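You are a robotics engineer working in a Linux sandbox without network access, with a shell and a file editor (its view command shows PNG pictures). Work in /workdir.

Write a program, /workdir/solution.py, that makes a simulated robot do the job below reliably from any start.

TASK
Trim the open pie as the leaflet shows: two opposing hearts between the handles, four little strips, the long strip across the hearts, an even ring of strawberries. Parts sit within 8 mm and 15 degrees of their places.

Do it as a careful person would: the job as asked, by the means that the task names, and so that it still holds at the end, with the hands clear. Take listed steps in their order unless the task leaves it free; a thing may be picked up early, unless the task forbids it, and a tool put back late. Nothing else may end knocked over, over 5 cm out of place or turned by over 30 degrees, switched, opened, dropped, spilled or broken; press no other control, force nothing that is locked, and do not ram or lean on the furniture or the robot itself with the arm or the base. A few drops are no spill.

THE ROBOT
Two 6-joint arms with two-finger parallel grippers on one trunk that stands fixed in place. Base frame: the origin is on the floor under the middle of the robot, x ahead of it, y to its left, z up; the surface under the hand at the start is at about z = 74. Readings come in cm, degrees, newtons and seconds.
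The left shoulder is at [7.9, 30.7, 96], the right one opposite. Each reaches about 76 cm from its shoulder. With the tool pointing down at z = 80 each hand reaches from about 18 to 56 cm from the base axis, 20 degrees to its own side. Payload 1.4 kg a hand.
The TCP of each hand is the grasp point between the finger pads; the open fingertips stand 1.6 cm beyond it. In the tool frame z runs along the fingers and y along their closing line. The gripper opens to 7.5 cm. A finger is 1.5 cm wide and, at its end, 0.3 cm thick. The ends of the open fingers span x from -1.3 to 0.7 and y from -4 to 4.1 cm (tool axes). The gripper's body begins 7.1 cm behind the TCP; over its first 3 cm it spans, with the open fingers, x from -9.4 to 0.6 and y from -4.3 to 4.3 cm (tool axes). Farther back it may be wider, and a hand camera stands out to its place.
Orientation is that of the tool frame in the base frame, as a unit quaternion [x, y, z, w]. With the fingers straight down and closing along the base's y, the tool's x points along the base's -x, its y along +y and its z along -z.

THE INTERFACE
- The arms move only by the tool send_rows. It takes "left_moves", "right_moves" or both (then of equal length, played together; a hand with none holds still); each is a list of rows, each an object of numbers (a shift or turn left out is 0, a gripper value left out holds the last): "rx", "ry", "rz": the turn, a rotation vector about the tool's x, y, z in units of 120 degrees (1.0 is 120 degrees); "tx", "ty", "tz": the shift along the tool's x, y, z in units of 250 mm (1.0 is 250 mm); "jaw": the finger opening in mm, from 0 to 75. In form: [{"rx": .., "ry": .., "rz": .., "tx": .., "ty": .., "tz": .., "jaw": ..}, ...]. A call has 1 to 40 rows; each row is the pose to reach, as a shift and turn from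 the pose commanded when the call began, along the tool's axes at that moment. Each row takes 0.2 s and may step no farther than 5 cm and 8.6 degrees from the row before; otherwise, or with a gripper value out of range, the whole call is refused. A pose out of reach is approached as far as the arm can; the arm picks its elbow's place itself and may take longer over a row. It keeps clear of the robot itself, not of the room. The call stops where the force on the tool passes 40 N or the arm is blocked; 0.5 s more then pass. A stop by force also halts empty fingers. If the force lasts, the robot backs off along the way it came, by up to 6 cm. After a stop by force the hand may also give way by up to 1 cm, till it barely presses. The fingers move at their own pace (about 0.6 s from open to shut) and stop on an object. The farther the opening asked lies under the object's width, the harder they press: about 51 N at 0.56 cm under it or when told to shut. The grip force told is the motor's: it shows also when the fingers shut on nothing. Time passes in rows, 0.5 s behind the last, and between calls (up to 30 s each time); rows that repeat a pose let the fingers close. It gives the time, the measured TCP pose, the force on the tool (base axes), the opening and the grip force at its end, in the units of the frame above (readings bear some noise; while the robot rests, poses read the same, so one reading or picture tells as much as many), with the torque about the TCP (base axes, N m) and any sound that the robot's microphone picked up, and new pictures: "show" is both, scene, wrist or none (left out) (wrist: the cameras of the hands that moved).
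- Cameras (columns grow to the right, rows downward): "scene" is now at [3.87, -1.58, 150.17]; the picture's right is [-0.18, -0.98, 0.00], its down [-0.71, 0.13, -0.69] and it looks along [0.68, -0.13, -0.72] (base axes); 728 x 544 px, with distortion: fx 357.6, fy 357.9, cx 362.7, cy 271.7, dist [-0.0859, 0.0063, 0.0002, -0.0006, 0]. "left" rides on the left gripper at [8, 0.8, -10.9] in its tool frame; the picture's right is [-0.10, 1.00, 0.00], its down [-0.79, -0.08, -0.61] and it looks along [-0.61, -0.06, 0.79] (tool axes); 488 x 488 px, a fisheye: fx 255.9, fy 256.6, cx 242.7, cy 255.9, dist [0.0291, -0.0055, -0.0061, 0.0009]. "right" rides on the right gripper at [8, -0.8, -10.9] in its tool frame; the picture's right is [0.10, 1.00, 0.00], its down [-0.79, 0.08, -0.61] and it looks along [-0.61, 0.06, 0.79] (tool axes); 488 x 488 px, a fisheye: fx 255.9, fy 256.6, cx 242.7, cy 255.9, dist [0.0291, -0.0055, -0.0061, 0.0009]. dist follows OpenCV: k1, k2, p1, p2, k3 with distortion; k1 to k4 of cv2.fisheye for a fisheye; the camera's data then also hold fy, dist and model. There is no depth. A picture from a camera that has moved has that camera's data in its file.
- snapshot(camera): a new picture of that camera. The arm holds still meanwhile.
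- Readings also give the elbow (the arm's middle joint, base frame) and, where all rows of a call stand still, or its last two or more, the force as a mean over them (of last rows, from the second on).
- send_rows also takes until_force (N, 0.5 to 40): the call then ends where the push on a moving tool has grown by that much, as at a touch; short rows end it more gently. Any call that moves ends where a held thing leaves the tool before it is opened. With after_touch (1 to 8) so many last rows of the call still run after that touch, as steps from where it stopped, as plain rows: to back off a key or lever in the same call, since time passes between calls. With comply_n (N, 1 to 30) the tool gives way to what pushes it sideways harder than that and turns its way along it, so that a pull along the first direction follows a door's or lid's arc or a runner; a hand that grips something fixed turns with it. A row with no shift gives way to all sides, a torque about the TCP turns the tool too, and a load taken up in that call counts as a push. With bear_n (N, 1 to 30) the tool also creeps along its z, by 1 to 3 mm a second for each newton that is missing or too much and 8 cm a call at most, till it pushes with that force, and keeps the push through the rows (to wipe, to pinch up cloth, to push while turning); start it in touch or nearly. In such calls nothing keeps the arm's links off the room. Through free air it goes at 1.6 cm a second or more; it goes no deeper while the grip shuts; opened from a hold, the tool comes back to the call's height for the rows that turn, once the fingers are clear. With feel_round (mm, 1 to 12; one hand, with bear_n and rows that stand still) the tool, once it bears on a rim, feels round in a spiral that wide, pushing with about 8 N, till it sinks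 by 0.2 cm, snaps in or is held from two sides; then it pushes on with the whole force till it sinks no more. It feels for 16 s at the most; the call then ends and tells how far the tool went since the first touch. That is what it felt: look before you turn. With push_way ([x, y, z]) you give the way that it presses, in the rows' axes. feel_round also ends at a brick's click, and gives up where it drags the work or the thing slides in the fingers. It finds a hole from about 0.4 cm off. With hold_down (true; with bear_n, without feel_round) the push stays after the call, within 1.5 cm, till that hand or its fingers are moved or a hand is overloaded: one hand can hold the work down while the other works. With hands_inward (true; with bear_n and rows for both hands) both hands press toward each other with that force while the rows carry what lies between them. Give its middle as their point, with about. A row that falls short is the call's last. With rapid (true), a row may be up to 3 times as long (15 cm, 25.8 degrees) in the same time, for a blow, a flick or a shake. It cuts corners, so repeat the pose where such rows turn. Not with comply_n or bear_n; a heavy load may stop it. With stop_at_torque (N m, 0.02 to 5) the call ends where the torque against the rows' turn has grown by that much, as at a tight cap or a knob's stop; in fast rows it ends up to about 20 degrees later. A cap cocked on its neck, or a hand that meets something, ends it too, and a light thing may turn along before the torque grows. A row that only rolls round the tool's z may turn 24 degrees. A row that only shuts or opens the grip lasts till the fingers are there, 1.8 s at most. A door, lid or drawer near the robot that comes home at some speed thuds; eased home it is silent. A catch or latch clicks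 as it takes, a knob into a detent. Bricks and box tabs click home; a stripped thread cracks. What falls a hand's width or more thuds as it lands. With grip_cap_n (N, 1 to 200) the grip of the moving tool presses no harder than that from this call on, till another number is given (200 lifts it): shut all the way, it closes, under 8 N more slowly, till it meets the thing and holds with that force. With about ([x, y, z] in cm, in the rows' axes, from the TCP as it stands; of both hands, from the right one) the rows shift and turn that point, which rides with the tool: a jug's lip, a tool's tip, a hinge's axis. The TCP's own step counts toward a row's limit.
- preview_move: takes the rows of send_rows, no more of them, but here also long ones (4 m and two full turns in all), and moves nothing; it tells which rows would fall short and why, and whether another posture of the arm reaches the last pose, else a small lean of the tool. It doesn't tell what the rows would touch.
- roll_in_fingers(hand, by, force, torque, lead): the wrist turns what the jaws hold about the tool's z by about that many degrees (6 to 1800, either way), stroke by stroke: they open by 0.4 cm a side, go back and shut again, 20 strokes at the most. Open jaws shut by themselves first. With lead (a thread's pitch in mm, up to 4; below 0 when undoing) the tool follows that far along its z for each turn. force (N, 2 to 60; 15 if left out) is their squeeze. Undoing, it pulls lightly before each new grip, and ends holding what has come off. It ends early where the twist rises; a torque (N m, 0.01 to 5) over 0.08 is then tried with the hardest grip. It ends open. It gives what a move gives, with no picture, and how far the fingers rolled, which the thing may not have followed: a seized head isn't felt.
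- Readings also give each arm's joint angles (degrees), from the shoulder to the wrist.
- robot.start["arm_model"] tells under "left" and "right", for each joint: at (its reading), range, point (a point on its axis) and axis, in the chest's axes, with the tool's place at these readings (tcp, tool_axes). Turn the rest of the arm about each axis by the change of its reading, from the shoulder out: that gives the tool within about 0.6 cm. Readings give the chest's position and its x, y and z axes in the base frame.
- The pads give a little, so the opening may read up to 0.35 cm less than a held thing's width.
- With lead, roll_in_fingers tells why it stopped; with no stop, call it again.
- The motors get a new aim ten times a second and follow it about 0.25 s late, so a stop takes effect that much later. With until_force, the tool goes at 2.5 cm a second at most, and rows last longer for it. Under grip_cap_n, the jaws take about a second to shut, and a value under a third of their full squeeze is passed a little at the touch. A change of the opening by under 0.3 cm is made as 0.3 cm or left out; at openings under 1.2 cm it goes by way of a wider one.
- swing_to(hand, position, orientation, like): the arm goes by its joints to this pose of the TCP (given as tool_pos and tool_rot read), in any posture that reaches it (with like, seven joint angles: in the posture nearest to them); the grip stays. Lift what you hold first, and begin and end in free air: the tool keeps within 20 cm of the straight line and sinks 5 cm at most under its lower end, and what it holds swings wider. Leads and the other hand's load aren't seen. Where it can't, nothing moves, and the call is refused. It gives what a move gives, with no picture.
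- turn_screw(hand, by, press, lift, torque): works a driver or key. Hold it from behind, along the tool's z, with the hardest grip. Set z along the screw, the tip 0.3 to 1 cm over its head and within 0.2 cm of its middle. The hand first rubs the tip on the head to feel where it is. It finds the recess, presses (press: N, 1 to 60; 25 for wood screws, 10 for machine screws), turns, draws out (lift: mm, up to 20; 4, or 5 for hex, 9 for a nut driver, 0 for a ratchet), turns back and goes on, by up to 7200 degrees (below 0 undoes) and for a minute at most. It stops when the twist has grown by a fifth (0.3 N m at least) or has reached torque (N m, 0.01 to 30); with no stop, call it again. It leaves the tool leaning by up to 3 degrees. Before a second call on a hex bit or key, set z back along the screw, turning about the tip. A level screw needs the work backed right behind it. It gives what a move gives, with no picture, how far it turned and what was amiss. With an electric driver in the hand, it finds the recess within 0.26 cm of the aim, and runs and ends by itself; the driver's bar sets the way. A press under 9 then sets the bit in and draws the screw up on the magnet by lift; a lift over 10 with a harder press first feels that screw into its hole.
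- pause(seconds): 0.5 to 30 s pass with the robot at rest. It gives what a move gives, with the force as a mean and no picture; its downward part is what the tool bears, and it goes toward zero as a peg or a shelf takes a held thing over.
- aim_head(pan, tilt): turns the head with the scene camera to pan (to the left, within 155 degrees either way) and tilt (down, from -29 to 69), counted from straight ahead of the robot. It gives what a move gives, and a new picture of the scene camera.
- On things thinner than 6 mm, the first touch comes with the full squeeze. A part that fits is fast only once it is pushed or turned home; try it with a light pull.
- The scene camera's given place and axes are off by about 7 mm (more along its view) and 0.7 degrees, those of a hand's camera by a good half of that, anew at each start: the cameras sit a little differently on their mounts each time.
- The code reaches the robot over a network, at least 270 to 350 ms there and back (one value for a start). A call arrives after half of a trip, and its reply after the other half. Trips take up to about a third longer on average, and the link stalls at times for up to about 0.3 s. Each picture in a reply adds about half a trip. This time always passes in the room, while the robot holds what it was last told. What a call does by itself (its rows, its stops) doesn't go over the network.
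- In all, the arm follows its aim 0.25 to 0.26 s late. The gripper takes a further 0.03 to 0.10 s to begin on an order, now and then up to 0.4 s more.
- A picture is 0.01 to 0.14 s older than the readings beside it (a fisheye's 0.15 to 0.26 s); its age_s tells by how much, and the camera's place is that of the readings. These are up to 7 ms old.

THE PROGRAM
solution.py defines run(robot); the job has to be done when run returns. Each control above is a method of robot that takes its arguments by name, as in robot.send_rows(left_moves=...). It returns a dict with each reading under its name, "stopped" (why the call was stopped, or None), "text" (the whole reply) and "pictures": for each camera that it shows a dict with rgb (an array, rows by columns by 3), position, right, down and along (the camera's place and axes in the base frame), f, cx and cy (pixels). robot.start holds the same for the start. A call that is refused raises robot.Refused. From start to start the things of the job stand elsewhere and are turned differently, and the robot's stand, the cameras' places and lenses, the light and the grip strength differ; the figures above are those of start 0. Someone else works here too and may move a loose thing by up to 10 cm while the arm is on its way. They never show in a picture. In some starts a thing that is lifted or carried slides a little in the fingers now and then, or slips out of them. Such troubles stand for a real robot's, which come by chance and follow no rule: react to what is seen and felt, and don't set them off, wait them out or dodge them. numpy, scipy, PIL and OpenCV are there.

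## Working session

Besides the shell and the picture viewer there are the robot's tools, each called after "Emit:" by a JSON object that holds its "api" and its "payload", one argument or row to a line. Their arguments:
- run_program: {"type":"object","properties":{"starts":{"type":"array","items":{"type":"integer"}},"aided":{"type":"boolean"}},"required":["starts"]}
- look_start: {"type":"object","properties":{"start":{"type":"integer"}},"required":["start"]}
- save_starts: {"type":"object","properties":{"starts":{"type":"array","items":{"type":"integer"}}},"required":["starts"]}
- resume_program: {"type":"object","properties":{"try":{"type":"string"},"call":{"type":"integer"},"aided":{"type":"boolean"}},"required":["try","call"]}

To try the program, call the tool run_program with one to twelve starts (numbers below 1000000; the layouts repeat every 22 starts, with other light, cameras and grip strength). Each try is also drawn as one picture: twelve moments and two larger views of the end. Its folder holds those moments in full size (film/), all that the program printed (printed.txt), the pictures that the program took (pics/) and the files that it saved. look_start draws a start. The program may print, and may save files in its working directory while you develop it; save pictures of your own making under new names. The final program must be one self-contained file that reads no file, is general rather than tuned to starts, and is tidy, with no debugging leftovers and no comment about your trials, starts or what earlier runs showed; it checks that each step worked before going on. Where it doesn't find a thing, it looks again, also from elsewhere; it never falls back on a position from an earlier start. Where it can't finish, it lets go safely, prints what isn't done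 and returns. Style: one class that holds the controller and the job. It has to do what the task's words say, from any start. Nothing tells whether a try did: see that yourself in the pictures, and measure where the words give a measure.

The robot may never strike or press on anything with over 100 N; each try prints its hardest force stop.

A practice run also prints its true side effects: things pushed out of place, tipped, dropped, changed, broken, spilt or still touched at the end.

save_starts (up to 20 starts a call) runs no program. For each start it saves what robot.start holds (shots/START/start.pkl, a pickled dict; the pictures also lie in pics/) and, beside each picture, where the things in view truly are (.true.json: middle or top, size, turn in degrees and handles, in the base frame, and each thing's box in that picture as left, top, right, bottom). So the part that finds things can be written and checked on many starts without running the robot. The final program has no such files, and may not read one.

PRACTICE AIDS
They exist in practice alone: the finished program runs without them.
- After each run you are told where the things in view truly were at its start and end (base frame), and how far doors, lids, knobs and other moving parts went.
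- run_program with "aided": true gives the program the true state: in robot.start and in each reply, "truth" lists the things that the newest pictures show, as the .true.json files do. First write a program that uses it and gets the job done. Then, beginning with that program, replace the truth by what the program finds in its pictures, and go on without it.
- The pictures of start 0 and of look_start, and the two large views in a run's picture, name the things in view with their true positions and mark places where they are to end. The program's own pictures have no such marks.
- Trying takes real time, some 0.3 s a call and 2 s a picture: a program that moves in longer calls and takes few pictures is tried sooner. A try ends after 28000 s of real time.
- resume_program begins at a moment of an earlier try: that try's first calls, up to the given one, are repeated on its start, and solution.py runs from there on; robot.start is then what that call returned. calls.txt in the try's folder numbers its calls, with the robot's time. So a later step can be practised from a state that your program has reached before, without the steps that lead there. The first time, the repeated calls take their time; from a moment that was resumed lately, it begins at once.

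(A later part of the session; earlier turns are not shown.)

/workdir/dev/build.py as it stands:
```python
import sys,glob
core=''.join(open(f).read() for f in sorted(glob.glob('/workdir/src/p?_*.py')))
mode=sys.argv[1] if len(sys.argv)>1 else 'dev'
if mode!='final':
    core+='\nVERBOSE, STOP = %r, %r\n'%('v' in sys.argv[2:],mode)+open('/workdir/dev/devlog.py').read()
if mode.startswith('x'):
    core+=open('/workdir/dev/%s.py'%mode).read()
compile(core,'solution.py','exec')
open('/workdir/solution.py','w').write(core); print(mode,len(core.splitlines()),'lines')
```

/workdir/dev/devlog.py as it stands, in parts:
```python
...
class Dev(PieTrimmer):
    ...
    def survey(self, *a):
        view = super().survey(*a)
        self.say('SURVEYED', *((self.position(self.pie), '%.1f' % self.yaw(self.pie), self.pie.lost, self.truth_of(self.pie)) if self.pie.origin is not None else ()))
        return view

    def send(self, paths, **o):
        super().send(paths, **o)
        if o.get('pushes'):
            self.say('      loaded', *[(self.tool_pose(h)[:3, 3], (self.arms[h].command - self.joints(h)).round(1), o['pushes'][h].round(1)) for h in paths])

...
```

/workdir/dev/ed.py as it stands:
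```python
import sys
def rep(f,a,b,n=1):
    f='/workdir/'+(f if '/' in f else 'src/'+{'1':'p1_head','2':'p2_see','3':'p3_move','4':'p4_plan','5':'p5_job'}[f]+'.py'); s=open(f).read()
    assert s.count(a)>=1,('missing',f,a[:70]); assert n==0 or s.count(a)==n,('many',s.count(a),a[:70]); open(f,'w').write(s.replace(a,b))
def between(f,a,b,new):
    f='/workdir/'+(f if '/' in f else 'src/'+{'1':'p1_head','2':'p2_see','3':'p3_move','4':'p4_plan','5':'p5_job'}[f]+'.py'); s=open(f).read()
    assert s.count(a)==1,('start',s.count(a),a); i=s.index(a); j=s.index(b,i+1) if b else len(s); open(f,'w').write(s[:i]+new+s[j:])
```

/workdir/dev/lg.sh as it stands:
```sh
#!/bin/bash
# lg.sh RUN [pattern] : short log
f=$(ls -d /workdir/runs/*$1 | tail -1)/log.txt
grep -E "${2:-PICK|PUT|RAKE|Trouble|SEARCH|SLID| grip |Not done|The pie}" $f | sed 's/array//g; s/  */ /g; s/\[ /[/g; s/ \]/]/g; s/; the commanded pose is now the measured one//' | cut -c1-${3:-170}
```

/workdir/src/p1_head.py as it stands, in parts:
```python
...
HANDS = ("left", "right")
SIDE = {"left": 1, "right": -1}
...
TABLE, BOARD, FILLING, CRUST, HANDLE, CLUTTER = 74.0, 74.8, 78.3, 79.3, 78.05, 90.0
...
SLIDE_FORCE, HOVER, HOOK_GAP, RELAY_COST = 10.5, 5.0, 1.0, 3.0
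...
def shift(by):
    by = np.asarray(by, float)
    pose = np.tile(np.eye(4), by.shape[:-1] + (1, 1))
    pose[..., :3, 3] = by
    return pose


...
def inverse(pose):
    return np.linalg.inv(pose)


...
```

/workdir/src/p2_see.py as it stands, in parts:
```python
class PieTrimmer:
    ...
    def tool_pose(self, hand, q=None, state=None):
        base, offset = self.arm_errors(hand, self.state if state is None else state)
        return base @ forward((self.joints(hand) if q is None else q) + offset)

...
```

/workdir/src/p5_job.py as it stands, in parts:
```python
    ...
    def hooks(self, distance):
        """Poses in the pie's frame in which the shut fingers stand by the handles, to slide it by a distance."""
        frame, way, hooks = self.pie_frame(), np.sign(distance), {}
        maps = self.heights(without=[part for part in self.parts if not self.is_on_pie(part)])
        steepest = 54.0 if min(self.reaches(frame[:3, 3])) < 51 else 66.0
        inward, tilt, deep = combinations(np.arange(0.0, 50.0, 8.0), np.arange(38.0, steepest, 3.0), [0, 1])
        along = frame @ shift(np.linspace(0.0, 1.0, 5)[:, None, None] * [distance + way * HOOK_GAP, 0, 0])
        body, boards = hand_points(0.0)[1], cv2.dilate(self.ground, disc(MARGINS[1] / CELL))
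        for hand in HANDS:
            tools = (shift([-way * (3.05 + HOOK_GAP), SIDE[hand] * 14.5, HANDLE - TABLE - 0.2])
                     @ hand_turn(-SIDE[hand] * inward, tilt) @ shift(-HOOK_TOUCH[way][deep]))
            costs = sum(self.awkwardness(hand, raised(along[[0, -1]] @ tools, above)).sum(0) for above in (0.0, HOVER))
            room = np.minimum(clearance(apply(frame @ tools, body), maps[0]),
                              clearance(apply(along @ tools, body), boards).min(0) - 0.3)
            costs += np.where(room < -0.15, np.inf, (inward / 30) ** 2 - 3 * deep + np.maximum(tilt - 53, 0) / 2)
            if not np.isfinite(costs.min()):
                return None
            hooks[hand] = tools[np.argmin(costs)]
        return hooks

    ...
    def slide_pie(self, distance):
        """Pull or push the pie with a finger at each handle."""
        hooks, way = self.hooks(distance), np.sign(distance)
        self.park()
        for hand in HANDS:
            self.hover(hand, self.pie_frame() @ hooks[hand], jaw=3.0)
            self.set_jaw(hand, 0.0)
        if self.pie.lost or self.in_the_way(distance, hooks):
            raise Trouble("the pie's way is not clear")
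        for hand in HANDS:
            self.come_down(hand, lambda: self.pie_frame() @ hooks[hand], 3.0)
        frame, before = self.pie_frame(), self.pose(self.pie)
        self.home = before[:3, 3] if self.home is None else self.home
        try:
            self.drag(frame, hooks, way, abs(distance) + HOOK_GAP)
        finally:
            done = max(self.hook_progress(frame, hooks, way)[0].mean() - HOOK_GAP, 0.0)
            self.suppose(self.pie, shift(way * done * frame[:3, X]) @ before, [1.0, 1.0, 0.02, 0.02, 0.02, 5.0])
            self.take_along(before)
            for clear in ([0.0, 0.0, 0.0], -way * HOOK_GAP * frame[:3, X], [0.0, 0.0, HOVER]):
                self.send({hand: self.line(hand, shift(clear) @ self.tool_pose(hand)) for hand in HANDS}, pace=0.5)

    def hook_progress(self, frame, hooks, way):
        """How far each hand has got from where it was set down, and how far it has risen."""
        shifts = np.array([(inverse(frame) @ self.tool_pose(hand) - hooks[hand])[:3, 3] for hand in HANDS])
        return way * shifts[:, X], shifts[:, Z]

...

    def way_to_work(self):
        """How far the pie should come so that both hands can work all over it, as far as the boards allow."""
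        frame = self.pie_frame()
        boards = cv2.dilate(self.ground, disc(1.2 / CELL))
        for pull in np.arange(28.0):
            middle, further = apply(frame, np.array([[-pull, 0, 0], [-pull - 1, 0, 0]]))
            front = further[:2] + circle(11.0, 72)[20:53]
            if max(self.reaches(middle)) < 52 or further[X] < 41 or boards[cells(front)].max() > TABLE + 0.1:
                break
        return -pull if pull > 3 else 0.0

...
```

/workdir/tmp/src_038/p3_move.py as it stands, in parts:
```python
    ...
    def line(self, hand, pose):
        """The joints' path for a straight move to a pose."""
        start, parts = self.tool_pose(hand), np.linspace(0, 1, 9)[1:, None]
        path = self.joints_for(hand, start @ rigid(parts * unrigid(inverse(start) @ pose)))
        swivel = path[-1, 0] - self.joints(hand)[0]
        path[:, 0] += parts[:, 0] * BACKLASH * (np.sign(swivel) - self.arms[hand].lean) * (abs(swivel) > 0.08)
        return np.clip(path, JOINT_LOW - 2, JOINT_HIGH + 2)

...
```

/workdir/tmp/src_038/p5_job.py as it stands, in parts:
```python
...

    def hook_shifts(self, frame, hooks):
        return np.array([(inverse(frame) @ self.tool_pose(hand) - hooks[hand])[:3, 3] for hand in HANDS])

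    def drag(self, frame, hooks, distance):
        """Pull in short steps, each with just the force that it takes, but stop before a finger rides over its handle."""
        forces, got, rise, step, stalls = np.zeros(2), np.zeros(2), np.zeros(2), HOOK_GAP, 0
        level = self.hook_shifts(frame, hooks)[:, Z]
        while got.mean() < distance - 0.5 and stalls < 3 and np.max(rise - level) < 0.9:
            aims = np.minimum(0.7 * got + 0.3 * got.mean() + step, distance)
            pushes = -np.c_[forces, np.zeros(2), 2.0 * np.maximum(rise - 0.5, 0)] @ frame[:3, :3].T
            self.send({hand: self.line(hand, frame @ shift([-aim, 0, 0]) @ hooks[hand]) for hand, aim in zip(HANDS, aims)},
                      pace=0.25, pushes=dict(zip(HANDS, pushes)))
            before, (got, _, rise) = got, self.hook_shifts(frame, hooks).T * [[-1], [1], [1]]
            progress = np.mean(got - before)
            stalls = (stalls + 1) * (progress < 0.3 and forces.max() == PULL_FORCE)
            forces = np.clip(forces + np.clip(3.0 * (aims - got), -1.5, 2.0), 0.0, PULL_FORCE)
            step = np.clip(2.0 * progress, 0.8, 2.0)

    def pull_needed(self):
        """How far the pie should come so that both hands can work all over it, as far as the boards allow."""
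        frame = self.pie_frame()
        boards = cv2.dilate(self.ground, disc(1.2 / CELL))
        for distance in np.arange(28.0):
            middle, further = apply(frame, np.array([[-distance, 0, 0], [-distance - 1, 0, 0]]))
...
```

Emit:
{"api": "run_program", "payload": {
  "starts": [0,1,2,3,6,7,9,13],
  "aided": false
}}

```text
start 0: the program ran to its end; ended at 514 s after 176 calls; force stops 0; side effects: none; picture: runs/039_start0/film.png
truly, at the start (base frame, cm): thick pastry heart middle [54.6, 26.0, 75.2], turned 99.0 degrees; thick pastry heart middle [51.4, 17.1, 75.2], turned -90.0 degrees; little pastry strip middle [44.4, 29.2, 75.2], turned -12.0 degrees; little pastry strip middle [43.7, 24.5, 75.2], turned -4.0 degrees; little pastry strip middle [42.0, 20.9, 75.2], turned -34.0 degrees; little pastry strip middle [42.4, 15.2, 75.2], turned -4.0 degrees; long pastry strip middle [45.2, 9.7, 75.2], turned -6.0 degrees; hulled strawberry middle [68.6, -54.0, 75.7], turned 51.0 degrees; hulled strawberry middle [37.2, -33.3, 75.7], turned -60.0 degrees; hulled strawberry middle [72.6, -48.3, 75.7], turned 127.0 degrees; hulled strawberry middle [49.0, -51.1, 76.5], turned 86.0 degrees; hulled strawberry middle [28.8, -32.9, 75.7], turned -19.0 degrees; hulled strawberry middle [48.7, -64.0, 75.7], turned 172.0 degrees; hulled strawberry middle [54.9, -43.3, 76.5], turned 178.0 degrees; hulled strawberry middle [71.7, -61.1, 75.7], turned 73.0 degrees; hulled strawberry middle [35.6, -21.1, 75.7], turned -87.0 degrees
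truly, at the end (base frame, cm): thick pastry heart middle [54.6, 26.0, 75.2], turned 99.0 degrees; thick pastry heart middle [51.4, 17.1, 75.2], turned -90.0 degrees; little pastry strip middle [44.4, 29.2, 75.2], turned -12.0 degrees; little pastry strip middle [43.7, 24.5, 75.2], turned -4.0 degrees; little pastry strip middle [42.0, 20.9, 75.2], turned -34.0 degrees; little pastry strip middle [42.4, 15.2, 75.2], turned -4.0 degrees; long pastry strip middle [45.2, 9.7, 75.2], turned -6.0 degrees; hulled strawberry middle [68.6, -54.0, 75.7], turned 51.0 degrees; hulled strawberry middle [41.2, -40.9, 75.7], turned 44.0 degrees; hulled strawberry middle [72.6, -48.3, 75.7], turned 127.0 degrees; hulled strawberry middle [49.0, -51.1, 76.5], turned 86.0 degrees; hulled strawberry middle [28.8, -32.9, 75.7], turned -19.0 degrees; hulled strawberry middle [48.7, -64.0, 75.7], turned 172.0 degrees; hulled strawberry middle [54.9, -43.3, 76.5], turned 178.0 degrees; hulled strawberry middle [71.7, -61.1, 75.7], turned 73.0 degrees; hulled strawberry middle [34.5, -41.1, 75.7], turned -117.0 degrees
Trouble: stop
Not done: heart, heart, little strip, little strip, little strip, little strip, long strip, berry, berry, berr
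real 373 s, cpu 18 s

start 1: the program ran to its end; ended at 645 s after 227 calls; force stops 0; side effects: none; picture: runs/039_start1/film.png
truly, at the start (base frame, cm): thick pastry heart middle [54.3, 27.8, 75.2], turned -75.0 degrees; thick pastry heart middle [55.4, 21.5, 75.2], turned -158.0 degrees; little pastry strip middle [45.0, 24.9, 75.2], turned -137.0 degrees; little pastry strip middle [47.2, 22.3, 75.2], turned 27.0 degrees; little pastry strip middle [49.1, 18.0, 75.2], turned 19.0 degrees; little pastry strip middle [49.8, 13.9, 75.2], turned -122.0 degrees; long pastry strip middle [56.3, 10.5, 75.2], turned 25.0 degrees; hulled strawberry middle [48.8, -30.0, 75.2], turned 46.0 degrees; hulled strawberry middle [68.8, -54.7, 75.7], turned 19.0 degrees; hulled strawberry middle [36.8, -33.7, 75.7], turned -103.0 degrees; hulled strawberry middle [73.7, -33.9, 75.7], turned -175.0 degrees; hulled strawberry middle [42.0, -33.0, 75.7], turned -153.0 degrees; hulled strawberry middle [37.5, -26.4, 75.7], turned -39.0 degrees; hulled strawberry middle [51.6, -44.1, 76.5], turned 76.0 degrees; hulled strawberry middle [38.9, -47.5, 75.7], turned 132.0 degrees; hulled strawberry middle [69.2, -35.5, 75.2], turned -89.0 degrees
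truly, at the end (base frame, cm): thick pastry heart middle [54.3, 27.8, 75.2], turned -75.0 degrees; thick pastry heart middle [55.4, 21.5, 75.2], turned -158.0 degrees; little pastry strip middle [45.0, 24.9, 75.2], turned -137.0 degrees; little pastry strip middle [47.2, 22.3, 75.2], turned 27.0 degrees; little pastry strip middle [49.1, 18.0, 75.2], turned 19.0 degrees; little pastry strip middle [49.8, 13.9, 75.2], turned -122.0 degrees; long pastry strip middle [56.3, 10.5, 75.2], turned 25.0 degrees; hulled strawberry middle [35.2, -54.0, 75.2], turned 75.0 degrees; hulled strawberry middle [68.8, -54.7, 75.7], turned 19.0 degrees; hulled strawberry middle [31.6, -47.2, 75.7], turned -28.0 degrees; hulled strawberry middle [73.7, -33.9, 75.7], turned -175.0 degrees; hulled strawberry middle [42.0, -53.8, 75.7], turned 177.0 degrees; hulled strawberry middle [31.5, -40.2, 75.7], turned -54.0 degrees; hulled strawberry middle [51.6, -44.1, 76.5], turned 76.0 degrees; hulled strawberry middle [38.9, -47.5, 75.7], turned 132.0 degrees; hulled strawberry middle [69.2, -35.5, 75.2], turned -89.0 degrees
Trouble: stop
Not done: heart, heart, little strip, little strip, little strip, little strip, long strip, berry, berry, berr
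real 462 s, cpu 21 s

start 2: the program ran to its end; ended at 432 s after 148 calls; force stops 0; side effects: none; picture: runs/039_start2/film.png
truly, at the start (base frame, cm): thick pastry heart middle [54.9, 43.0, 75.2], turned -112.0 degrees; thick pastry heart middle [51.2, 35.6, 75.2], turned -98.0 degrees; little pastry strip middle [46.0, 48.5, 75.2], turned -20.0 degrees; little pastry strip middle [44.7, 44.0, 75.2], turned -12.0 degrees; little pastry strip middle [43.4, 39.4, 75.2], turned -20.0 degrees; little pastry strip middle [42.0, 34.9, 75.2], turned -12.0 degrees; long pastry strip middle [44.1, 29.1, 75.2], turned -14.0 degrees; hulled strawberry middle [70.2, -23.6, 75.7], turned 51.0 degrees; hulled strawberry middle [58.3, -16.9, 76.5], turned -105.0 degrees; hulled strawberry middle [44.3, -8.1, 75.7], turned 87.0 degrees; hulled strawberry middle [39.7, -28.5, 75.7], turned 177.0 degrees; hulled strawberry middle [72.0, -18.4, 75.7], turned -178.0 degrees; hulled strawberry middle [57.5, -47.7, 75.7], turned 7.0 degrees; hulled strawberry middle [43.3, -38.9, 75.7], turned -131.0 degrees; hulled strawberry middle [33.4, -22.1, 75.7], turned 68.0 degrees; hulled strawberry middle [50.3, -17.1, 76.5], turned 162.0 degrees
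truly, at the end (base frame, cm): thick pastry heart middle [54.9, 43.0, 75.2], turned -112.0 degrees; thick pastry heart middle [51.2, 35.6, 75.2], turned -98.0 degrees; little pastry strip middle [46.0, 48.5, 75.2], turned -20.0 degrees; little pastry strip middle [44.7, 44.0, 75.2], turned -12.0 degrees; little pastry strip middle [43.4, 39.4, 75.2], turned -20.0 degrees; little pastry strip middle [42.0, 34.9, 75.2], turned -12.0 degrees; long pastry strip middle [44.1, 29.1, 75.2], turned -14.0 degrees; hulled strawberry middle [70.2, -23.6, 75.7], turned 51.0 degrees; hulled strawberry middle [58.3, -16.9, 76.5], turned -105.0 degrees; hulled strawberry middle [44.2, -22.5, 75.7], turned 87.0 degrees; hulled strawberry middle [39.7, -28.5, 75.7], turned 177.0 degrees; hulled strawberry middle [72.0, -18.4, 75.7], turned -178.0 degrees; hulled strawberry middle [57.5, -47.7, 75.7], turned 7.0 degrees; hulled strawberry middle [43.3, -38.9, 75.7], turned -131.0 degrees; hulled strawberry middle [33.4, -22.1, 75.7], turned 68.0 degrees; hulled strawberry middle [50.3, -17.1, 76.5], turned 162.0 degrees
Trouble: stop
Not done: heart, heart, little strip, little strip, little strip, little strip, long strip, berry, berry, berr
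real 313 s, cpu 16 s

start 3: the program ran to its end; ended at 395 s after 133 calls; force stops 0; side effects: none; picture: runs/039_start3/film.png
truly, at the start (base frame, cm): thick pastry heart middle [57.8, 35.4, 75.2], turned -117.0 degrees; thick pastry heart middle [55.0, 27.5, 75.2], turned -101.0 degrees; little pastry strip middle [50.5, 40.6, 75.2], turned -23.0 degrees; little pastry strip middle [48.9, 36.2, 75.2], turned -15.0 degrees; little pastry strip middle [47.4, 31.7, 75.2], turned -23.0 degrees; little pastry strip middle [45.8, 27.3, 75.2], turned -15.0 degrees; long pastry strip middle [45.5, 20.7, 75.2], turned 133.0 degrees; hulled strawberry middle [52.1, -44.5, 76.5], turned -139.0 degrees; hulled strawberry middle [71.8, -39.6, 75.7], turned 129.0 degrees; hulled strawberry middle [64.5, -40.4, 76.5], turned -166.0 degrees; hulled strawberry middle [72.3, -29.7, 75.7], turned -141.0 degrees; hulled strawberry middle [28.1, -29.7, 75.7], turned -14.0 degrees; hulled strawberry middle [49.7, -51.3, 75.7], turned -38.0 degrees; hulled strawberry middle [38.8, -46.8, 75.7], turned -65.0 degrees; hulled strawberry middle [61.2, -33.6, 76.5], turned -80.0 degrees; hulled strawberry middle [35.5, -38.4, 75.7], turned -142.0 degrees
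truly, at the end (base frame, cm): thick pastry heart middle [57.8, 35.4, 75.2], turned -117.0 degrees; thick pastry heart middle [55.0, 27.5, 75.2], turned -101.0 degrees; little pastry strip middle [50.5, 40.6, 75.2], turned -23.0 degrees; little pastry strip middle [48.9, 36.2, 75.2], turned -15.0 degrees; little pastry strip middle [47.4, 31.7, 75.2], turned -23.0 degrees; little pastry strip middle [45.8, 27.3, 75.2], turned -15.0 degrees; long pastry strip middle [45.5, 20.7, 75.2], turned 133.0 degrees; hulled strawberry middle [52.1, -44.5, 76.5], turned -139.0 degrees; hulled strawberry middle [71.8, -39.6, 75.7], turned 129.0 degrees; hulled strawberry middle [64.5, -40.4, 76.5], turned -166.0 degrees; hulled strawberry middle [72.3, -29.7, 75.7], turned -141.0 degrees; hulled strawberry middle [28.1, -29.7, 75.7], turned -14.0 degrees; hulled strawberry middle [49.7, -51.3, 75.7], turned -38.0 degrees; hulled strawberry middle [38.8, -46.8, 75.7], turned -65.0 degrees; hulled strawberry middle [61.2, -33.6, 76.5], turned -80.0 degrees; hulled strawberry middle [35.5, -38.4, 75.7], turned -142.0 degrees
Trouble: stop
Not done: heart, heart, little strip, little strip, little strip, little strip, long strip, berry, berry, berr
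real 282 s, cpu 14 s

start 6: the program ran to its end; ended at 433 s after 146 calls; force stops 0; side effects: none; picture: runs/039_start6/film.png
truly, at the start (base frame, cm): thick pastry heart middle [57.4, 37.6, 75.2], turned -157.0 degrees; thick pastry heart middle [58.3, 28.4, 75.2], turned -87.0 degrees; little pastry strip middle [50.6, 39.9, 75.2], turned -9.0 degrees; little pastry strip middle [50.2, 35.2, 75.2], turned -1.0 degrees; little pastry strip middle [48.2, 32.1, 75.2], turned 0.0 degrees; little pastry strip middle [49.4, 25.9, 75.2], turned -1.0 degrees; long pastry strip middle [52.6, 20.6, 75.2], turned -3.0 degrees; hulled strawberry middle [53.9, -52.8, 75.7], turned 118.0 degrees; hulled strawberry middle [30.2, -37.5, 75.7], turned 61.0 degrees; hulled strawberry middle [32.5, -18.3, 75.7], turned -9.0 degrees; hulled strawberry middle [52.4, -42.4, 76.5], turned 147.0 degrees; hulled strawberry middle [76.8, -32.5, 75.7], turned -138.0 degrees; hulled strawberry middle [77.5, -26.8, 75.7], turned -138.0 degrees; hulled strawberry middle [65.1, -27.6, 76.5], turned -54.0 degrees; hulled strawberry middle [39.9, -19.5, 75.7], turned -160.0 degrees; hulled strawberry middle [71.1, -36.5, 75.7], turned 151.0 degrees
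truly, at the end (base frame, cm): thick pastry heart middle [57.4, 37.6, 75.2], turned -157.0 degrees; thick pastry heart middle [58.3, 28.4, 75.2], turned -87.0 degrees; little pastry strip middle [50.6, 39.9, 75.2], turned -9.0 degrees; little pastry strip middle [50.2, 35.2, 75.2], turned -1.0 degrees; little pastry strip middle [48.2, 32.1, 75.2], turned 0.0 degrees; little pastry strip middle [49.4, 25.9, 75.2], turned -1.0 degrees; long pastry strip middle [52.6, 20.6, 75.2], turned -3.0 degrees; hulled strawberry middle [53.9, -52.8, 75.7], turned 118.0 degrees; hulled strawberry middle [30.2, -37.5, 75.7], turned 61.0 degrees; hulled strawberry middle [32.5, -18.3, 75.7], turned -9.0 degrees; hulled strawberry middle [52.4, -42.4, 76.5], turned 147.0 degrees; hulled strawberry middle [76.8, -32.5, 75.7], turned -138.0 degrees; hulled strawberry middle [77.5, -26.8, 75.7], turned -138.0 degrees; hulled strawberry middle [65.1, -27.6, 76.5], turned -54.0 degrees; hulled strawberry middle [40.5, -29.5, 75.7], turned -175.0 degrees; hulled strawberry middle [71.1, -36.5, 75.7], turned 151.0 degrees
Trouble: stop
Not done: heart, heart, little strip, little strip, little strip, little strip, long strip, berry, berry, berr
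real 311 s, cpu 16 s

start 7: the program ran to its end; ended at 461 s after 151 calls; force stops 0; side effects: none; picture: runs/039_start7/film.png
truly, at the start (base frame, cm): thick pastry heart middle [57.1, 29.7, 75.2], turned -47.0 degrees; thick pastry heart middle [54.3, 22.6, 75.2], turned -88.0 degrees; little pastry strip middle [46.9, 34.4, 75.2], turned -10.0 degrees; little pastry strip middle [46.4, 29.7, 75.2], turned -2.0 degrees; little pastry strip middle [44.6, 25.4, 75.2], turned 141.0 degrees; little pastry strip middle [45.3, 20.4, 75.2], turned -2.0 degrees; long pastry strip middle [48.4, 15.0, 75.2], turned -4.0 degrees; hulled strawberry middle [67.3, -51.7, 75.7], turned 14.0 degrees; hulled strawberry middle [77.7, -37.9, 75.7], turned -135.0 degrees; hulled strawberry middle [32.0, -52.6, 75.7], turned 6.0 degrees; hulled strawberry middle [74.4, -29.2, 75.7], turned 15.0 degrees; hulled strawberry middle [41.2, -51.6, 75.7], turned -8.0 degrees; hulled strawberry middle [57.6, -61.3, 75.7], turned -56.0 degrees; hulled strawberry middle [58.5, -30.0, 76.5], turned 92.0 degrees; hulled strawberry middle [49.4, -49.9, 76.5], turned 47.0 degrees; hulled strawberry middle [54.1, -35.7, 76.5], turned -156.0 degrees
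truly, at the end (base frame, cm): thick pastry heart middle [57.1, 29.7, 75.2], turned -47.0 degrees; thick pastry heart middle [54.3, 22.6, 75.2], turned -88.0 degrees; little pastry strip middle [46.9, 34.4, 75.2], turned -10.0 degrees; little pastry strip middle [46.4, 29.7, 75.2], turned -2.0 degrees; little pastry strip middle [44.6, 25.4, 75.2], turned 141.0 degrees; little pastry strip middle [45.3, 20.4, 75.2], turned -2.0 degrees; long pastry strip middle [48.4, 15.0, 75.2], turned -4.0 degrees; hulled strawberry middle [67.3, -51.7, 75.7], turned 14.0 degrees; hulled strawberry middle [77.7, -37.9, 75.7], turned -135.0 degrees; hulled strawberry middle [32.0, -52.6, 75.7], turned 6.0 degrees; hulled strawberry middle [74.4, -29.2, 75.7], turned 15.0 degrees; hulled strawberry middle [41.2, -51.6, 75.7], turned -8.0 degrees; hulled strawberry middle [57.6, -61.3, 75.7], turned -56.0 degrees; hulled strawberry middle [58.5, -30.0, 76.5], turned 92.0 degrees; hulled strawberry middle [49.4, -49.9, 76.5], turned 47.0 degrees; hulled strawberry middle [54.1, -35.7, 76.5], turned -156.0 degrees
Trouble: stop
Not done: heart, heart, little strip, little strip, little strip, little strip, long strip, berry, berry, berr
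real 331 s, cpu 16 s

start 9: the program ran to its end; ended at 586 s after 205 calls; force stops 0; side effects: none; picture: runs/039_start9/film.png
truly, at the start (base frame, cm): thick pastry heart middle [62.0, 24.7, 75.2], turned -44.0 degrees; thick pastry heart middle [60.8, 15.6, 75.2], turned -79.0 degrees; little pastry strip middle [51.5, 25.9, 75.2], turned -1.0 degrees; little pastry strip middle [51.8, 21.3, 75.2], turned 7.0 degrees; little pastry strip middle [52.1, 16.6, 75.2], turned -1.0 degrees; little pastry strip middle [52.4, 11.9, 75.2], turned 7.0 degrees; long pastry strip middle [56.3, 7.1, 75.2], turned 5.0 degrees; hulled strawberry middle [51.6, -46.4, 76.5], turned -52.0 degrees; hulled strawberry middle [40.9, -40.5, 75.7], turned -170.0 degrees; hulled strawberry middle [38.1, -20.7, 75.7], turned 27.0 degrees; hulled strawberry middle [71.2, -55.3, 75.7], turned 48.0 degrees; hulled strawberry middle [79.3, -40.0, 75.7], turned -17.0 degrees; hulled strawberry middle [40.9, -29.6, 75.7], turned -18.0 degrees; hulled strawberry middle [61.3, -56.4, 76.5], turned -58.0 degrees; hulled strawberry middle [37.6, -58.4, 75.7], turned -76.0 degrees; hulled strawberry middle [43.5, -51.6, 75.2], turned -84.0 degrees
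truly, at the end (base frame, cm): thick pastry heart middle [62.0, 24.7, 75.2], turned -44.0 degrees; thick pastry heart middle [60.8, 15.6, 75.2], turned -79.0 degrees; little pastry strip middle [51.5, 25.9, 75.2], turned -1.0 degrees; little pastry strip middle [51.8, 21.3, 75.2], turned 7.0 degrees; little pastry strip middle [52.1, 16.6, 75.2], turned -1.0 degrees; little pastry strip middle [52.4, 11.9, 75.2], turned 7.0 degrees; long pastry strip middle [56.3, 7.1, 75.2], turned 5.0 degrees; hulled strawberry middle [51.6, -46.4, 76.5], turned -52.0 degrees; hulled strawberry middle [40.9, -40.5, 75.7], turned -170.0 degrees; hulled strawberry middle [34.5, -37.6, 75.7], turned -3.0 degrees; hulled strawberry middle [71.2, -55.3, 75.7], turned 48.0 degrees; hulled strawberry middle [79.3, -40.0, 75.7], turned -17.0 degrees; hulled strawberry middle [34.6, -44.6, 75.7], turned -46.0 degrees; hulled strawberry middle [61.3, -56.4, 76.5], turned -58.0 degrees; hulled strawberry middle [37.6, -58.4, 75.7], turned -76.0 degrees; hulled strawberry middle [43.5, -51.6, 75.2], turned -84.0 degrees
Trouble: stop
Not done: heart, heart, little strip, little strip, little strip, little strip, long strip, berry, berry, berr
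real 416 s, cpu 20 s

start 13: the program ran to its end; ended at 703 s after 241 calls; force stops 0; side effects: none; picture: runs/039_start13/film.png
truly, at the start (base frame, cm): thick pastry heart middle [57.5, 39.9, 75.2], turned -94.0 degrees; thick pastry heart middle [58.1, 31.5, 75.2], turned -78.0 degrees; little pastry strip middle [48.7, 41.8, 75.2], turned 0.0 degrees; little pastry strip middle [49.0, 37.1, 75.2], turned 8.0 degrees; little pastry strip middle [49.3, 32.4, 75.2], turned 0.0 degrees; little pastry strip middle [49.7, 27.7, 75.2], turned 8.0 degrees; long pastry strip middle [53.6, 22.9, 75.2], turned 6.0 degrees; hulled strawberry middle [34.3, -21.3, 75.7], turned 87.0 degrees; hulled strawberry middle [65.0, -53.4, 75.7], turned 149.0 degrees; hulled strawberry middle [60.0, -41.8, 76.5], turned -128.0 degrees; hulled strawberry middle [40.7, -38.0, 75.7], turned -84.0 degrees; hulled strawberry middle [45.9, 4.7, 75.7], turned -76.0 degrees; hulled strawberry middle [47.3, -30.0, 75.7], turned 91.0 degrees; hulled strawberry middle [72.5, -25.8, 76.5], turned 141.0 degrees; hulled strawberry middle [67.6, -32.8, 76.5], turned 159.0 degrees; hulled strawberry middle [47.6, -3.3, 75.7], turned -52.0 degrees
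truly, at the end (base frame, cm): thick pastry heart middle [57.5, 39.9, 75.2], turned -94.0 degrees; thick pastry heart middle [58.1, 31.5, 75.2], turned -78.0 degrees; little pastry strip middle [48.7, 41.8, 75.2], turned 0.0 degrees; little pastry strip middle [49.0, 37.1, 75.2], turned 8.0 degrees; little pastry strip middle [49.3, 32.4, 75.2], turned 0.0 degrees; little pastry strip middle [49.7, 27.7, 75.2], turned 8.0 degrees; long pastry strip middle [53.6, 22.9, 75.2], turned 6.0 degrees; hulled strawberry middle [34.3, -21.3, 75.7], turned 87.0 degrees; hulled strawberry middle [65.0, -53.4, 75.7], turned 149.0 degrees; hulled strawberry middle [60.0, -41.8, 76.5], turned -128.0 degrees; hulled strawberry middle [40.7, -38.0, 75.7], turned -84.0 degrees; hulled strawberry middle [40.8, 23.4, 75.7], turned -60.0 degrees; hulled strawberry middle [47.3, -30.0, 75.7], turned 91.0 degrees; hulled strawberry middle [72.5, -25.8, 76.5], turned 141.0 degrees; hulled strawberry middle [67.6, -32.8, 76.5], turned 159.0 degrees; hulled strawberry middle [52.1, -25.4, 75.7], turned -141.0 degrees
Trouble: stop
Not done: heart, heart, little strip, little strip, little strip, little strip, long strip, berry, berry, berr
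real 478 s, cpu 21 s
```

```bash
cd /workdir && for s in 0 1 2 3 6 7 9 13; do echo "== $s"; dev/lg.sh 039_start$s "SLIDE|SURVEYED|MOVED" 90 | awk '{$1="";print}' | tr '\n' ';' | sed 's/ 74\.[0-9]*//g; s/SURVEYED/S/g; s/False//g; s/  */ /g; s/\(\.[0-9]\)[0-9]*/\1/g; s/SLIDE \([-0-9.]*\) [^;]*;/>\1/g' | cut -c1-520; echo; done; awk '/way_home/{f=1} f' runs/039_start0/log.txt | grep loaded | sed 's/array//g; s/  */ /g' | cut -c1-210 | head -24
```

```text
== 0
 78.2 S [61.4 -14.8] 89.9 ; 114.6 >-20.0 202.7 S [53.4 -15.3] 89.4 ; 202.7 >-12.0 275.0 S [45.7 -15.6] 91.5 ; 275.0 >-4.0 340.8 S [42.4 -15.9] 91.9 ; 340.8 MOVED PIE [42.4 -15.9] home [61.3 -14.8]; 372.9 >18.0 447.8 S [53.1 -15.7] 97.2 ; 447.8 >7.3 513.6 S [59.3 -15.0] 95.2 ; 513.6 MOVED PIE [59.3 -15.0] home [61.3 -14.8];

== 1
 75.8 S [60.6 -15.6] 89.5 ; 169.3 >-19.0 250.7 S [59.2 -15.6] 88.5 ; 250.7 >-18.0 324.5 S [54.2 -15.8] 88.3 ; 324.5 >-13.0 397.8 S [47.1 -16.0] 90.3 ; 397.8 >-6.0 468.3 S [41.7 -16.4] 91.2 ; 468.3 MOVED PIE [41.7 -16.4] home [60.7 -15.6]; 498.8 >17.9 577.3 S [49.8 -16.2] 90.1 ; 577.3 >9.8 645.1 S [59.2 -16.0] 90.1 ; 645.1 MOVED PIE [59.2 -16.0] home [60.7 -15.6];

== 2
 81.2 S [62. 4.5] 89.4 ; 121.4 >-18.0 212.7 S [52.2 4.9] 90.4 ; 212.7 >-8.0 292.0 S [45.6 5.1] 89.3 ; 292.0 MOVED PIE [45.6 5.1] home [62.0 4.5]; 292.0 >15.4 365.7 S [55.2 4.9] 86.0 ; 365.7 >5.7 432.1 S [60.7 4.5] 86.0 ; 432.1 MOVED PIE [60.7 4.5] home [62.0 4.5];

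== 3
 81.0 S [60.8 -6.2 73.9] 88.5 ; 81.0 >-18.0 166.5 S [52.5 -6.0] 87.1 ; 166.5 >-9.0 251.3 S [45.0 -5.7] 88.2 ; 251.3 MOVED PIE [45.0 -5.7] home [60.8 -6.2]; 251.3 >14.8 327.4 S [54.7 -5.9] 81.5 ; 327.4 >5.1 394.6 S [59. -6.6] 82.5 ; 394.6 MOVED PIE [59. -6.6] home [60.8 -6.2];

== 6
 78.0 S [62.0 -5.5] 90.1 ; 113.6 >-19.0 213.4 S [49.6 -5.8] 90.5 ; 213.4 >-7.0 287.0 S [43.6 -6.1] 91.3 ; 287.0 MOVED PIE [43.6 -6.1] home [61.9 -5.5]; 287.0 >17.3 362.3 S [54.4 -5.8] 88.1 ; 362.3 >6.5 432.3 S [60.9 -5.9] 89.0 ; 432.3 MOVED PIE [60.9 -5.9] home [61.9 -5.5];

== 7
 83.3 S [62.6 -10.0] 89.7 ; 83.3 >-21.0 169.3 S [52.9 -10.5] 89.0 ; 169.3 >-11.0 256.3 S [43.5 -11.0] 90.3 ; 256.3 MOVED PIE [43.5 -11.0] home [62.6 -10.0]; 256.3 >18.0 334.6 S [52.9 -10.8] 89.4 ; 334.6 >8.6 398.3 S [58.6 -10.7] 90.3 ; 398.3 >2.9 460.2 S [61.4 -10.7] 91.3 ; 460.2 MOVED PIE [61.4 -10.7] home [62.6 -10.0];

== 9
 79.5 S [61.3 -14.7] 89.5 ; 147.3 >-20.0 227.5 S [57.9 -14.8] 88.3 ; 227.5 >-16.0 305.7 S [50.0 -15.1] 88.7 ; 305.7 >-9.0 377.1 S [45.7 -15.3] 89.8 ; 377.1 >-4.0 444.9 S [41.9 -15.5] 91.7 ; 444.9 MOVED PIE [41.9 -15.5] home [61.2 -14.7]; 444.9 >18.3 519.6 S [51.8 -15.3] 104.3 ; 519.6 >8.2 585.3 S [58.8 -13.8] 102.6 ; 585.3 MOVED PIE [58.8 -13.8] home [61.2 -14.7];

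== 13
 83.3 S [66.4 -1.2] 89.5 ; 168.5 >-19.0 249.7 S [64.4 -1.2] 90.0 ; 249.7 >-17.0 325.8 S [61.6 -1.1] 89.7 ; 325.8 >-15.0 406.3 S [56.7 -0.9] 89.5 ; 406.3 >-9.0 487.2 S [48.8 -0.8] 88.9 ; 487.2 MOVED PIE [48.8 -0.8] home [66.4 -1.2]; 487.2 >16.6 560.7 S [56.2 -0.9] 87.7 ; 560.7 >9.2 632.5 S [63.3 -1.3] 90.5 ; 632.5 >2.1 703.1 S [64.9 -1.3] 90.5 ; 703.1 MOVED PIE [64.9 -1.3] home [66.4 -1.2];

138 407.3 loaded (([37.38, -1.08, 77.42]), ([ 0.2, 0.8, -0.8, 0.2, 0.4, 0.2]), ([0., 0., 0.])) (([ 38.51, -30.72, 77.49]), ([ 0.3, 0.5, -0.4, 0.3, 0.3, 0.2]), ([0., 0., 0.]))
139 409.6 loaded (([38.09, -0.91, 77.36]), ([ 1.1, 1.5, -1.2, -2.2, -0.1, 0.3]), ([0., 0., 0.])) (([ 39.34, -30.96, 77.27]), ([ 0.5, 1.5, -1. , -2.4, -0.8, 0.3]), ([0., 0., 0.]))
140 411.8 loaded (([39.09, -0.84, 77.54]), ([ 1.1, 1.1, -1.2, -3.5, -1.7, 0.3]), ([ 2. , 0.1, -0. ])) (([ 40.31, -30.93, 77.35]), ([ 0.5, 0.6, -1. , -4.5, -1.2, 0.4]), ([ 2. , 0.1, -0. ]))
141 414.1 loaded (([41.04, -0.69, 77.76]), ([ 1.2, 0.9, -1.3, -4.1, -1. , 0.4]), ([ 3.6, 0.1, -0. ])) (([ 42.44, -30.95, 77.81]), ([ 0.6, 0.5, -1.3, -4.6, -1.3, 0.5]), ([ 3.6, 0.1, -0. ]))
142 416.6 loaded (([43.32, -0.48, 77.92]), ([ 1. , 1.1, -1.6, -3.5, -0.5, 0.3]), ([ 3.8, 0.1, -0. ])) (([ 44.48, -31. , 77.96]), ([ 0.7, 1. , -1.3, -3.1, -1.3, 0.6]), ([ 3.1, 0.1, -0. ]))
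143 419.0 loaded (([45.35, -0.44, 78.08]), ([ 1.1, 1.4, -1.3, -3.2, 0.1, 0.5]), ([ 3.1, 0.1, -0. ])) (([ 46.52, -31.05, 77.99]), ([ 0.7, 1. , -1.2, -3.1, -1.7, 0.5]), ([ 2.8, 0.1, -0. ]))
144 421.5 loaded (([47.09, -0.08, 78.17]), ([ 0.9, 1.7, -1. , -4.8, -0.1, 0.2]), ([ 3. , 0.1, -0.2])) (([ 48.33, -31.25, 78.04]), ([ 0.9, 1.3, -1.1, -3.8, -2.2, 0.5]), ([ 2.7, 0.1, -0. ]))
145 423.9 loaded (([50.23, 0.21, 78.29]), ([ 0.4, 1. , -0.8, -3.4, 0.7, 0. ]), ([ 3.8, 0.1, -0.4])) (([ 50.18, -31.4 , 78.15]), ([ 1. , 1.3, -1.4, -3.8, -2.6, 0.6]), ([ 3.3, 0.1, -0.1]))
146 426.4 loaded (([52.87, 0.37, 77.99]), ([ 0.2, 1. , -0.6, -1.6, 1.5, -0.1]), ([ 2.3, 0.1, -0.6])) (([ 52.81, -31.76, 78.43]), ([ 1.1, 1.1, -1.1, -2.9, -3.7, 0.4]), ([ 3.7, 0.1, -0.3]))
163 478.1 loaded (([46.64, -1.64, 77.37]), ([ 0.4, 0.9, -1.1, 0.6, 0.5, 0.2]), ([0., 0., 0.])) (([ 50.54, -30.7 , 77.56]), ([ 0.2, 0.9, -0.7, 0.7, -0.2, 0.2]), ([0., 0., 0.]))
164 480.4 loaded (([47.12, -1.53, 77.46]), ([ 1.2, 1.5, -0.9, -3.1, -0.7, 0.1]), ([ 0.3, 0. , -0. ])) (([ 51.31, -30.92, 77.45]), ([ 0.6, 1.8, -1. , -2.6, -0. , 0.5]), ([0., 0., 0.]))
165 482.6 loaded (([47.63, -1.42, 77.54]), ([ 1.4, 0.9, 0. , -4.1, -2. , -0.4]), ([ 2.3, 0.3, -0. ])) (([ 52.01, -30.89, 77.65]), ([ 0.6, 1. , -0.8, -4.7, -1.1, 0.2]), ([ 2. , 0.3, -0. ]))
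166 484.6 loaded (([48.99, -1.08, 77.84]), ([ 1.2, 0.9, -1.4, -3.9, -2.1, 0.2]), ([ 4.3, 0.6, -0. ])) (([ 53.29, -30.84, 78.04]), ([ 0.8, 0.9, -1.3, -4.3, -1.1, 0.2]), ([ 3.4, 0.4, -0. ]))
167 487.0 loaded (([50.78, -0.83, 78.21]), ([ 1.4, 1.3, -0.8, -4.9, -1.8, 0.2]), ([ 4.1, 0.5, -0. ])) (([ 55.07, -30.97, 78.17]), ([ 0.9, 1.5, -1.3, -3.3, -1.7, 0.5]), ([ 2.9, 0.4, -0.1]))
168 489.5 loaded (([53.02, -0.21, 78.27]), ([ 1.2, 1.5, -1.4, -4.8, -1.5, 0.2]), ([ 4.9, 0.6, -0.5])) (([ 57.23, -31.14, 78.33]), ([ 1.1, 1.3, -1.1, -2.9, -2.4, 0.5]), ([ 3.4, 0.4, -0.4]))
169 491.8 loaded (([53.85, 0.02, 78.22]), ([ 1.2, 1.9, -1.8, -4.6, -0.7, 0. ]), ([ 4.2, 0.5, -0.6])) (([ 58.16, -31.2 , 78.2 ]), ([ 1.2, 1.1, -0.6, -2.2, -2.6, 0.5]), ([ 2.9, 0.4, -0.7]))
```

View /workdir/runs/039_start0/film.png

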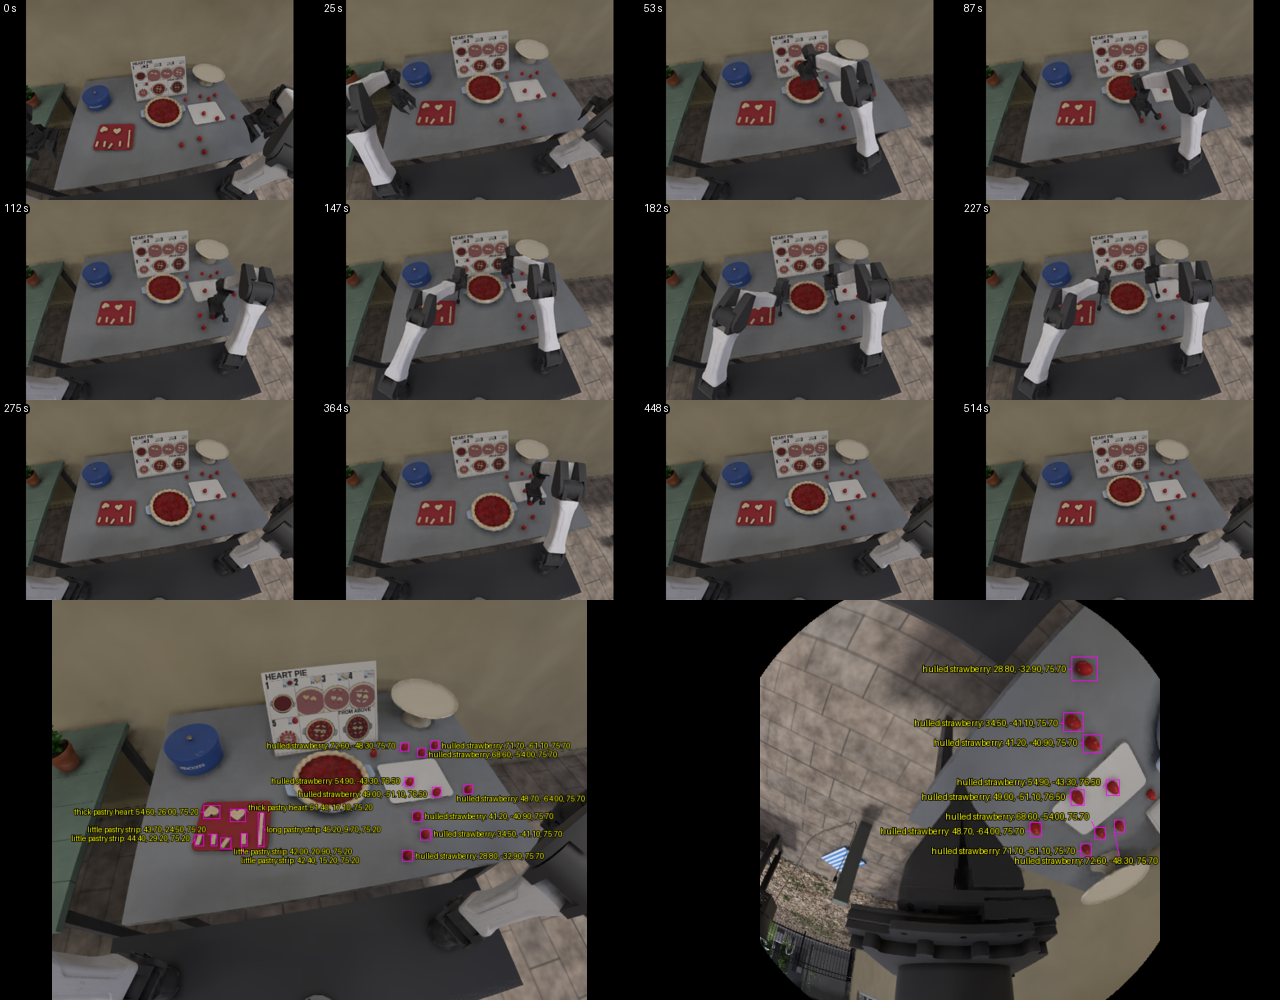

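```bash
cd /workdir && grep -E "loaded|SLIDE" runs/039_start13/log.txt | sed 's/array//g; s/  */ /g; s/[][(),]//g' | awk '/SLIDE/{print;next}{print $4,$5,$6,"|",$13,$15,"||",$16,$17,$18,"|",$25,$27}' | head -36;  echo; awk '/way_home/{f=1} f' runs/039_start9/log.txt | grep -E "loaded|SLIDE" | sed 's/array//g; s/  */ /g; s/[][(),]//g' | awk '/SLIDE/{print;next}{print $4,$5,$6,"|",$10,$11,$13,$15,"||",$16,$17,$18,"|",$22,$23,$25,$27}' | head -12
```

```text
 50 168.5 SLIDE -19.0 66.45 -1.24 74.02 89.53932113873118
71.09 13.14 78.2 | 0. 0. || 70.74 -15.73 78.31 | 0. 0.
70.7 13.14 78.41 | -1.5 0. || 70.37 -15.73 78.56 | -1.2 0.
70.55 13.11 78.44 | -3.5 -0. || 70.16 -15.6 78.54 | -3.2 -0.2
70.33 13.05 78.46 | -5.4 -0.1 || 69.98 -15.55 78.56 | -4.9 -0.2
70.03 13.08 78.5 | -7.2 -0.1 || 69.66 -15.57 78.6 | -6.7 -0.2
69.48 13.04 78.58 | -8.8 -0.2 || 69.22 -15.51 78.75 | -8.1 -0.3
68.77 13.07 78.61 | -9.6 -0.3 || 68.56 -15.41 78.72 | -9.2 -0.6
67.66 13.11 78.67 | -10.4 -0.4 || 67.52 -15.39 78.89 | -10.2 -0.5
 77 249.7 SLIDE -17.0 64.47 -1.22 74.  90.0392830313824
69.08 13.41 78.01 | 0. 0. || 68.91 -15.75 78.21 | 0. 0.
68.85 13.32 78.14 | -1.5 0. || 68.59 -15.66 78.26 | -1.5 0.
68.75 13.31 78.18 | -3.5 0. || 68.49 -15.62 78.28 | -3.5 0.
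68.4 13.23 78.13 | -5.5 0. || 68.33 -15.6 78.36 | -5.5 0.
68.08 13.24 78.23 | -6.9 0. || 67.96 -15.58 78.37 | -7.4 -0.
67.55 13.23 78.34 | -8.3 0. || 67.31 -15.61 78.38 | -8.7 -0.1
66.68 13.28 78.41 | -9. -0.1 || 66.56 -15.54 78.59 | -9.2 -0.1
65.21 13.33 78.52 | -10. -0.2 || 65.09 -15.42 78.65 | -10.4 -0.5
104 325.8 SLIDE -15.0 61.69 -1.17 74.  89.71953528573422
66.29 13.25 77.99 | 0. 0. || 66.14 -15.71 77.95 | 0. 0.
66.18 13.22 78.15 | -1.5 0. || 65.89 -15.72 78.08 | -1.8 0.
66.06 13.12 78.07 | -3.5 0. || 65.83 -15.61 78.12 | -3.8 0.
65.74 13.16 78.1 | -5.5 0. || 65.52 -15.55 78.18 | -5.8 0.
65.27 13.17 78.12 | -6.9 0. || 65.04 -15.56 78.23 | -7.2 0.
64.52 13.24 78.19 | -7.9 0. || 64.36 -15.57 78.27 | -8.2 0.
63.37 13.28 78.32 | -8.5 0. || 63.2 -15.47 78.4 | -9. -0.1
61.75 13.37 78.47 | -9.3 -0.2 || 61.61 -15.48 78.56 | -9.8 -0.3
60.14 13.45 78.53 | -10.4 -0.5 || 59.94 -15.4 78.68 | -10.5 -0.6
133 406.3 SLIDE -9.0 56.75 -0.99 74.  89.5326461829038
61.31 13.5 77.92 | 0. 0. || 61.15 -15.45 78.05 | 0. 0.
61.16 13.53 78.2 | -1.4 0. || 60.96 -15.44 78.11 | -1.6 0.
60.95 13.44 78.02 | -3.4 0. || 60.93 -15.42 78.16 | -3.6 0.
60.76 13.35 78.13 | -5.1 0. || 60.71 -15.36 78.2 | -5.6 0.
60.31 13.45 78.11 | -6.8 0. || 60.28 -15.27 78.17 | -7.4 0.
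59.75 13.36 78.3 | -7.8 0. || 59.54 -15.28 78.19 | -8.6 0.
58.65 13.45 78.27 | -8.7 -0.1 || 58.41 -15.29 78.27 | -9.1 0.

155 444.9 SLIDE 18.30613283533487  41.99 -15.57 74.  91.67744097536887
37.01 -0.69 77.51 | 0.1 0.4 0. 0. || 37.79 -30.35 77.38 | -0.1 -0. 0. 0.
37.48 -0.5 77.49 | -2.6 -0.5 0.1 -0. || 38.45 -30.47 77.23 | -2.3 -0.3 0.5 -0.
38.04 -0.44 77.6 | -4. -1.7 2.1 -0. || 39.13 -30.49 77.43 | -4.4 -0.8 2.5 -0.
39.4 -0.23 77.85 | -4.4 -1.7 3.8 -0. || 40.69 -30.63 77.73 | -3.8 -1.2 3.9 -0.
41.42 0.02 77.94 | -4.6 -1. 3.5 -0. || 42.58 -30.86 77.71 | -3.3 -1.6 2.9 -0.
43.77 0.16 78.1 | -3.9 -0.3 3.6 -0. || 44.63 -30.83 77.79 | -2.3 -1.7 3.1 -0.
45.6 0.52 78.14 | -4.5 0.3 2.6 -0.3 || 46.42 -30.96 77.81 | -3.4 -2.1 2.8 -0.
48.74 0.73 78.36 | -3. 1. 3.1 -0.4 || 48.32 -31.19 77.88 | -4.5 -2.4 3.5 -0.
50.98 0.86 77.69 | -1.1 1.4 1.6 -0.8 || 50.68 -31.33 78.09 | -4.1 -2.6 3.9 -0.
52.96 -0.29 77.72 | 0.2 0.5 0.2 -0. || 53.46 -31.5 78.34 | -2.1 -3.1 3.5 -0.3
54.95 -0.23 77.7 | 0.4 0.6 0. 0. || 56.38 -31.03 78.38 | -0. -2.3 2. -0.8
```

```bash
cd /workdir && python - <<'EOF'
import sys
sys.path.insert(0,'dev')
from ed import *
between('5','    def hook_progress(','    def way_to_work(','''    def hook_shifts(self, frame, hooks):
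        """How far the hands are from their hooks: ahead, to the left, and up."""
        return np.transpose([(inverse(frame) @ self.tool_pose(hand) - hooks[hand])[:3, 3] for hand in HANDS])

    def drag(self, frame, hooks, way, distance):
        """Go in short steps, each with just the force that it takes, but stop before a finger leaves its handle."""
        forces, sideways, got, step, stalls = np.zeros(2), np.zeros(2), np.zeros(2), HOOK_GAP, 0
        start = shifts = self.hook_shifts(frame, hooks)
        while got.mean() < distance - 0.5 and stalls < 3 and abs(shifts - start)[Y:].max() < 0.95:
            aims = np.minimum(0.7 * got + 0.3 * got.mean() + step, distance)
            paths = {hand: self.line(hand, frame @ shift([way * aim, 0, 0]) @ hooks[hand])
                     for hand, aim in zip(HANDS, aims)}
            inward = 0.3 * (way > 0) * forces * [-SIDE[hand] for hand in HANDS]
            pushes = np.c_[way * forces, sideways + inward, -2.0 * np.maximum(shifts[Z] - 0.5, 0)] @ frame[:3, :3].T
            self.send(paths, pace=0.25, pushes=dict(zip(HANDS, pushes)))
            shifts = self.hook_shifts(frame, hooks)
            progress, got = np.mean(way * shifts[X] - got), way * shifts[X]
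            stalls = (stalls + 1) * (progress < 0.3 and forces.max() == SLIDE_FORCE)
            forces = np.clip(forces + np.clip(3.0 * (aims - got), -1.5, 2.0), 0.0, SLIDE_FORCE)
            sideways = np.clip(sideways - 1.2 * shifts[Y], -2.0, 2.0)
            step = np.clip(2.0 * progress, 0.8, 2.0)

''')
rep('5','done = max(self.hook_progress(frame, hooks, way)[0].mean() - HOOK_GAP, 0.0)','done = max(way * self.hook_shifts(frame, hooks)[X].mean() - HOOK_GAP, 0.0)')
rep('5','SIDE[hand] * 14.5, HANDLE','SIDE[hand] * (14.4 - 0.1 * way), HANDLE')
EOF
python dev/build.py fetch
```

```text
fetch 1823 lines
```

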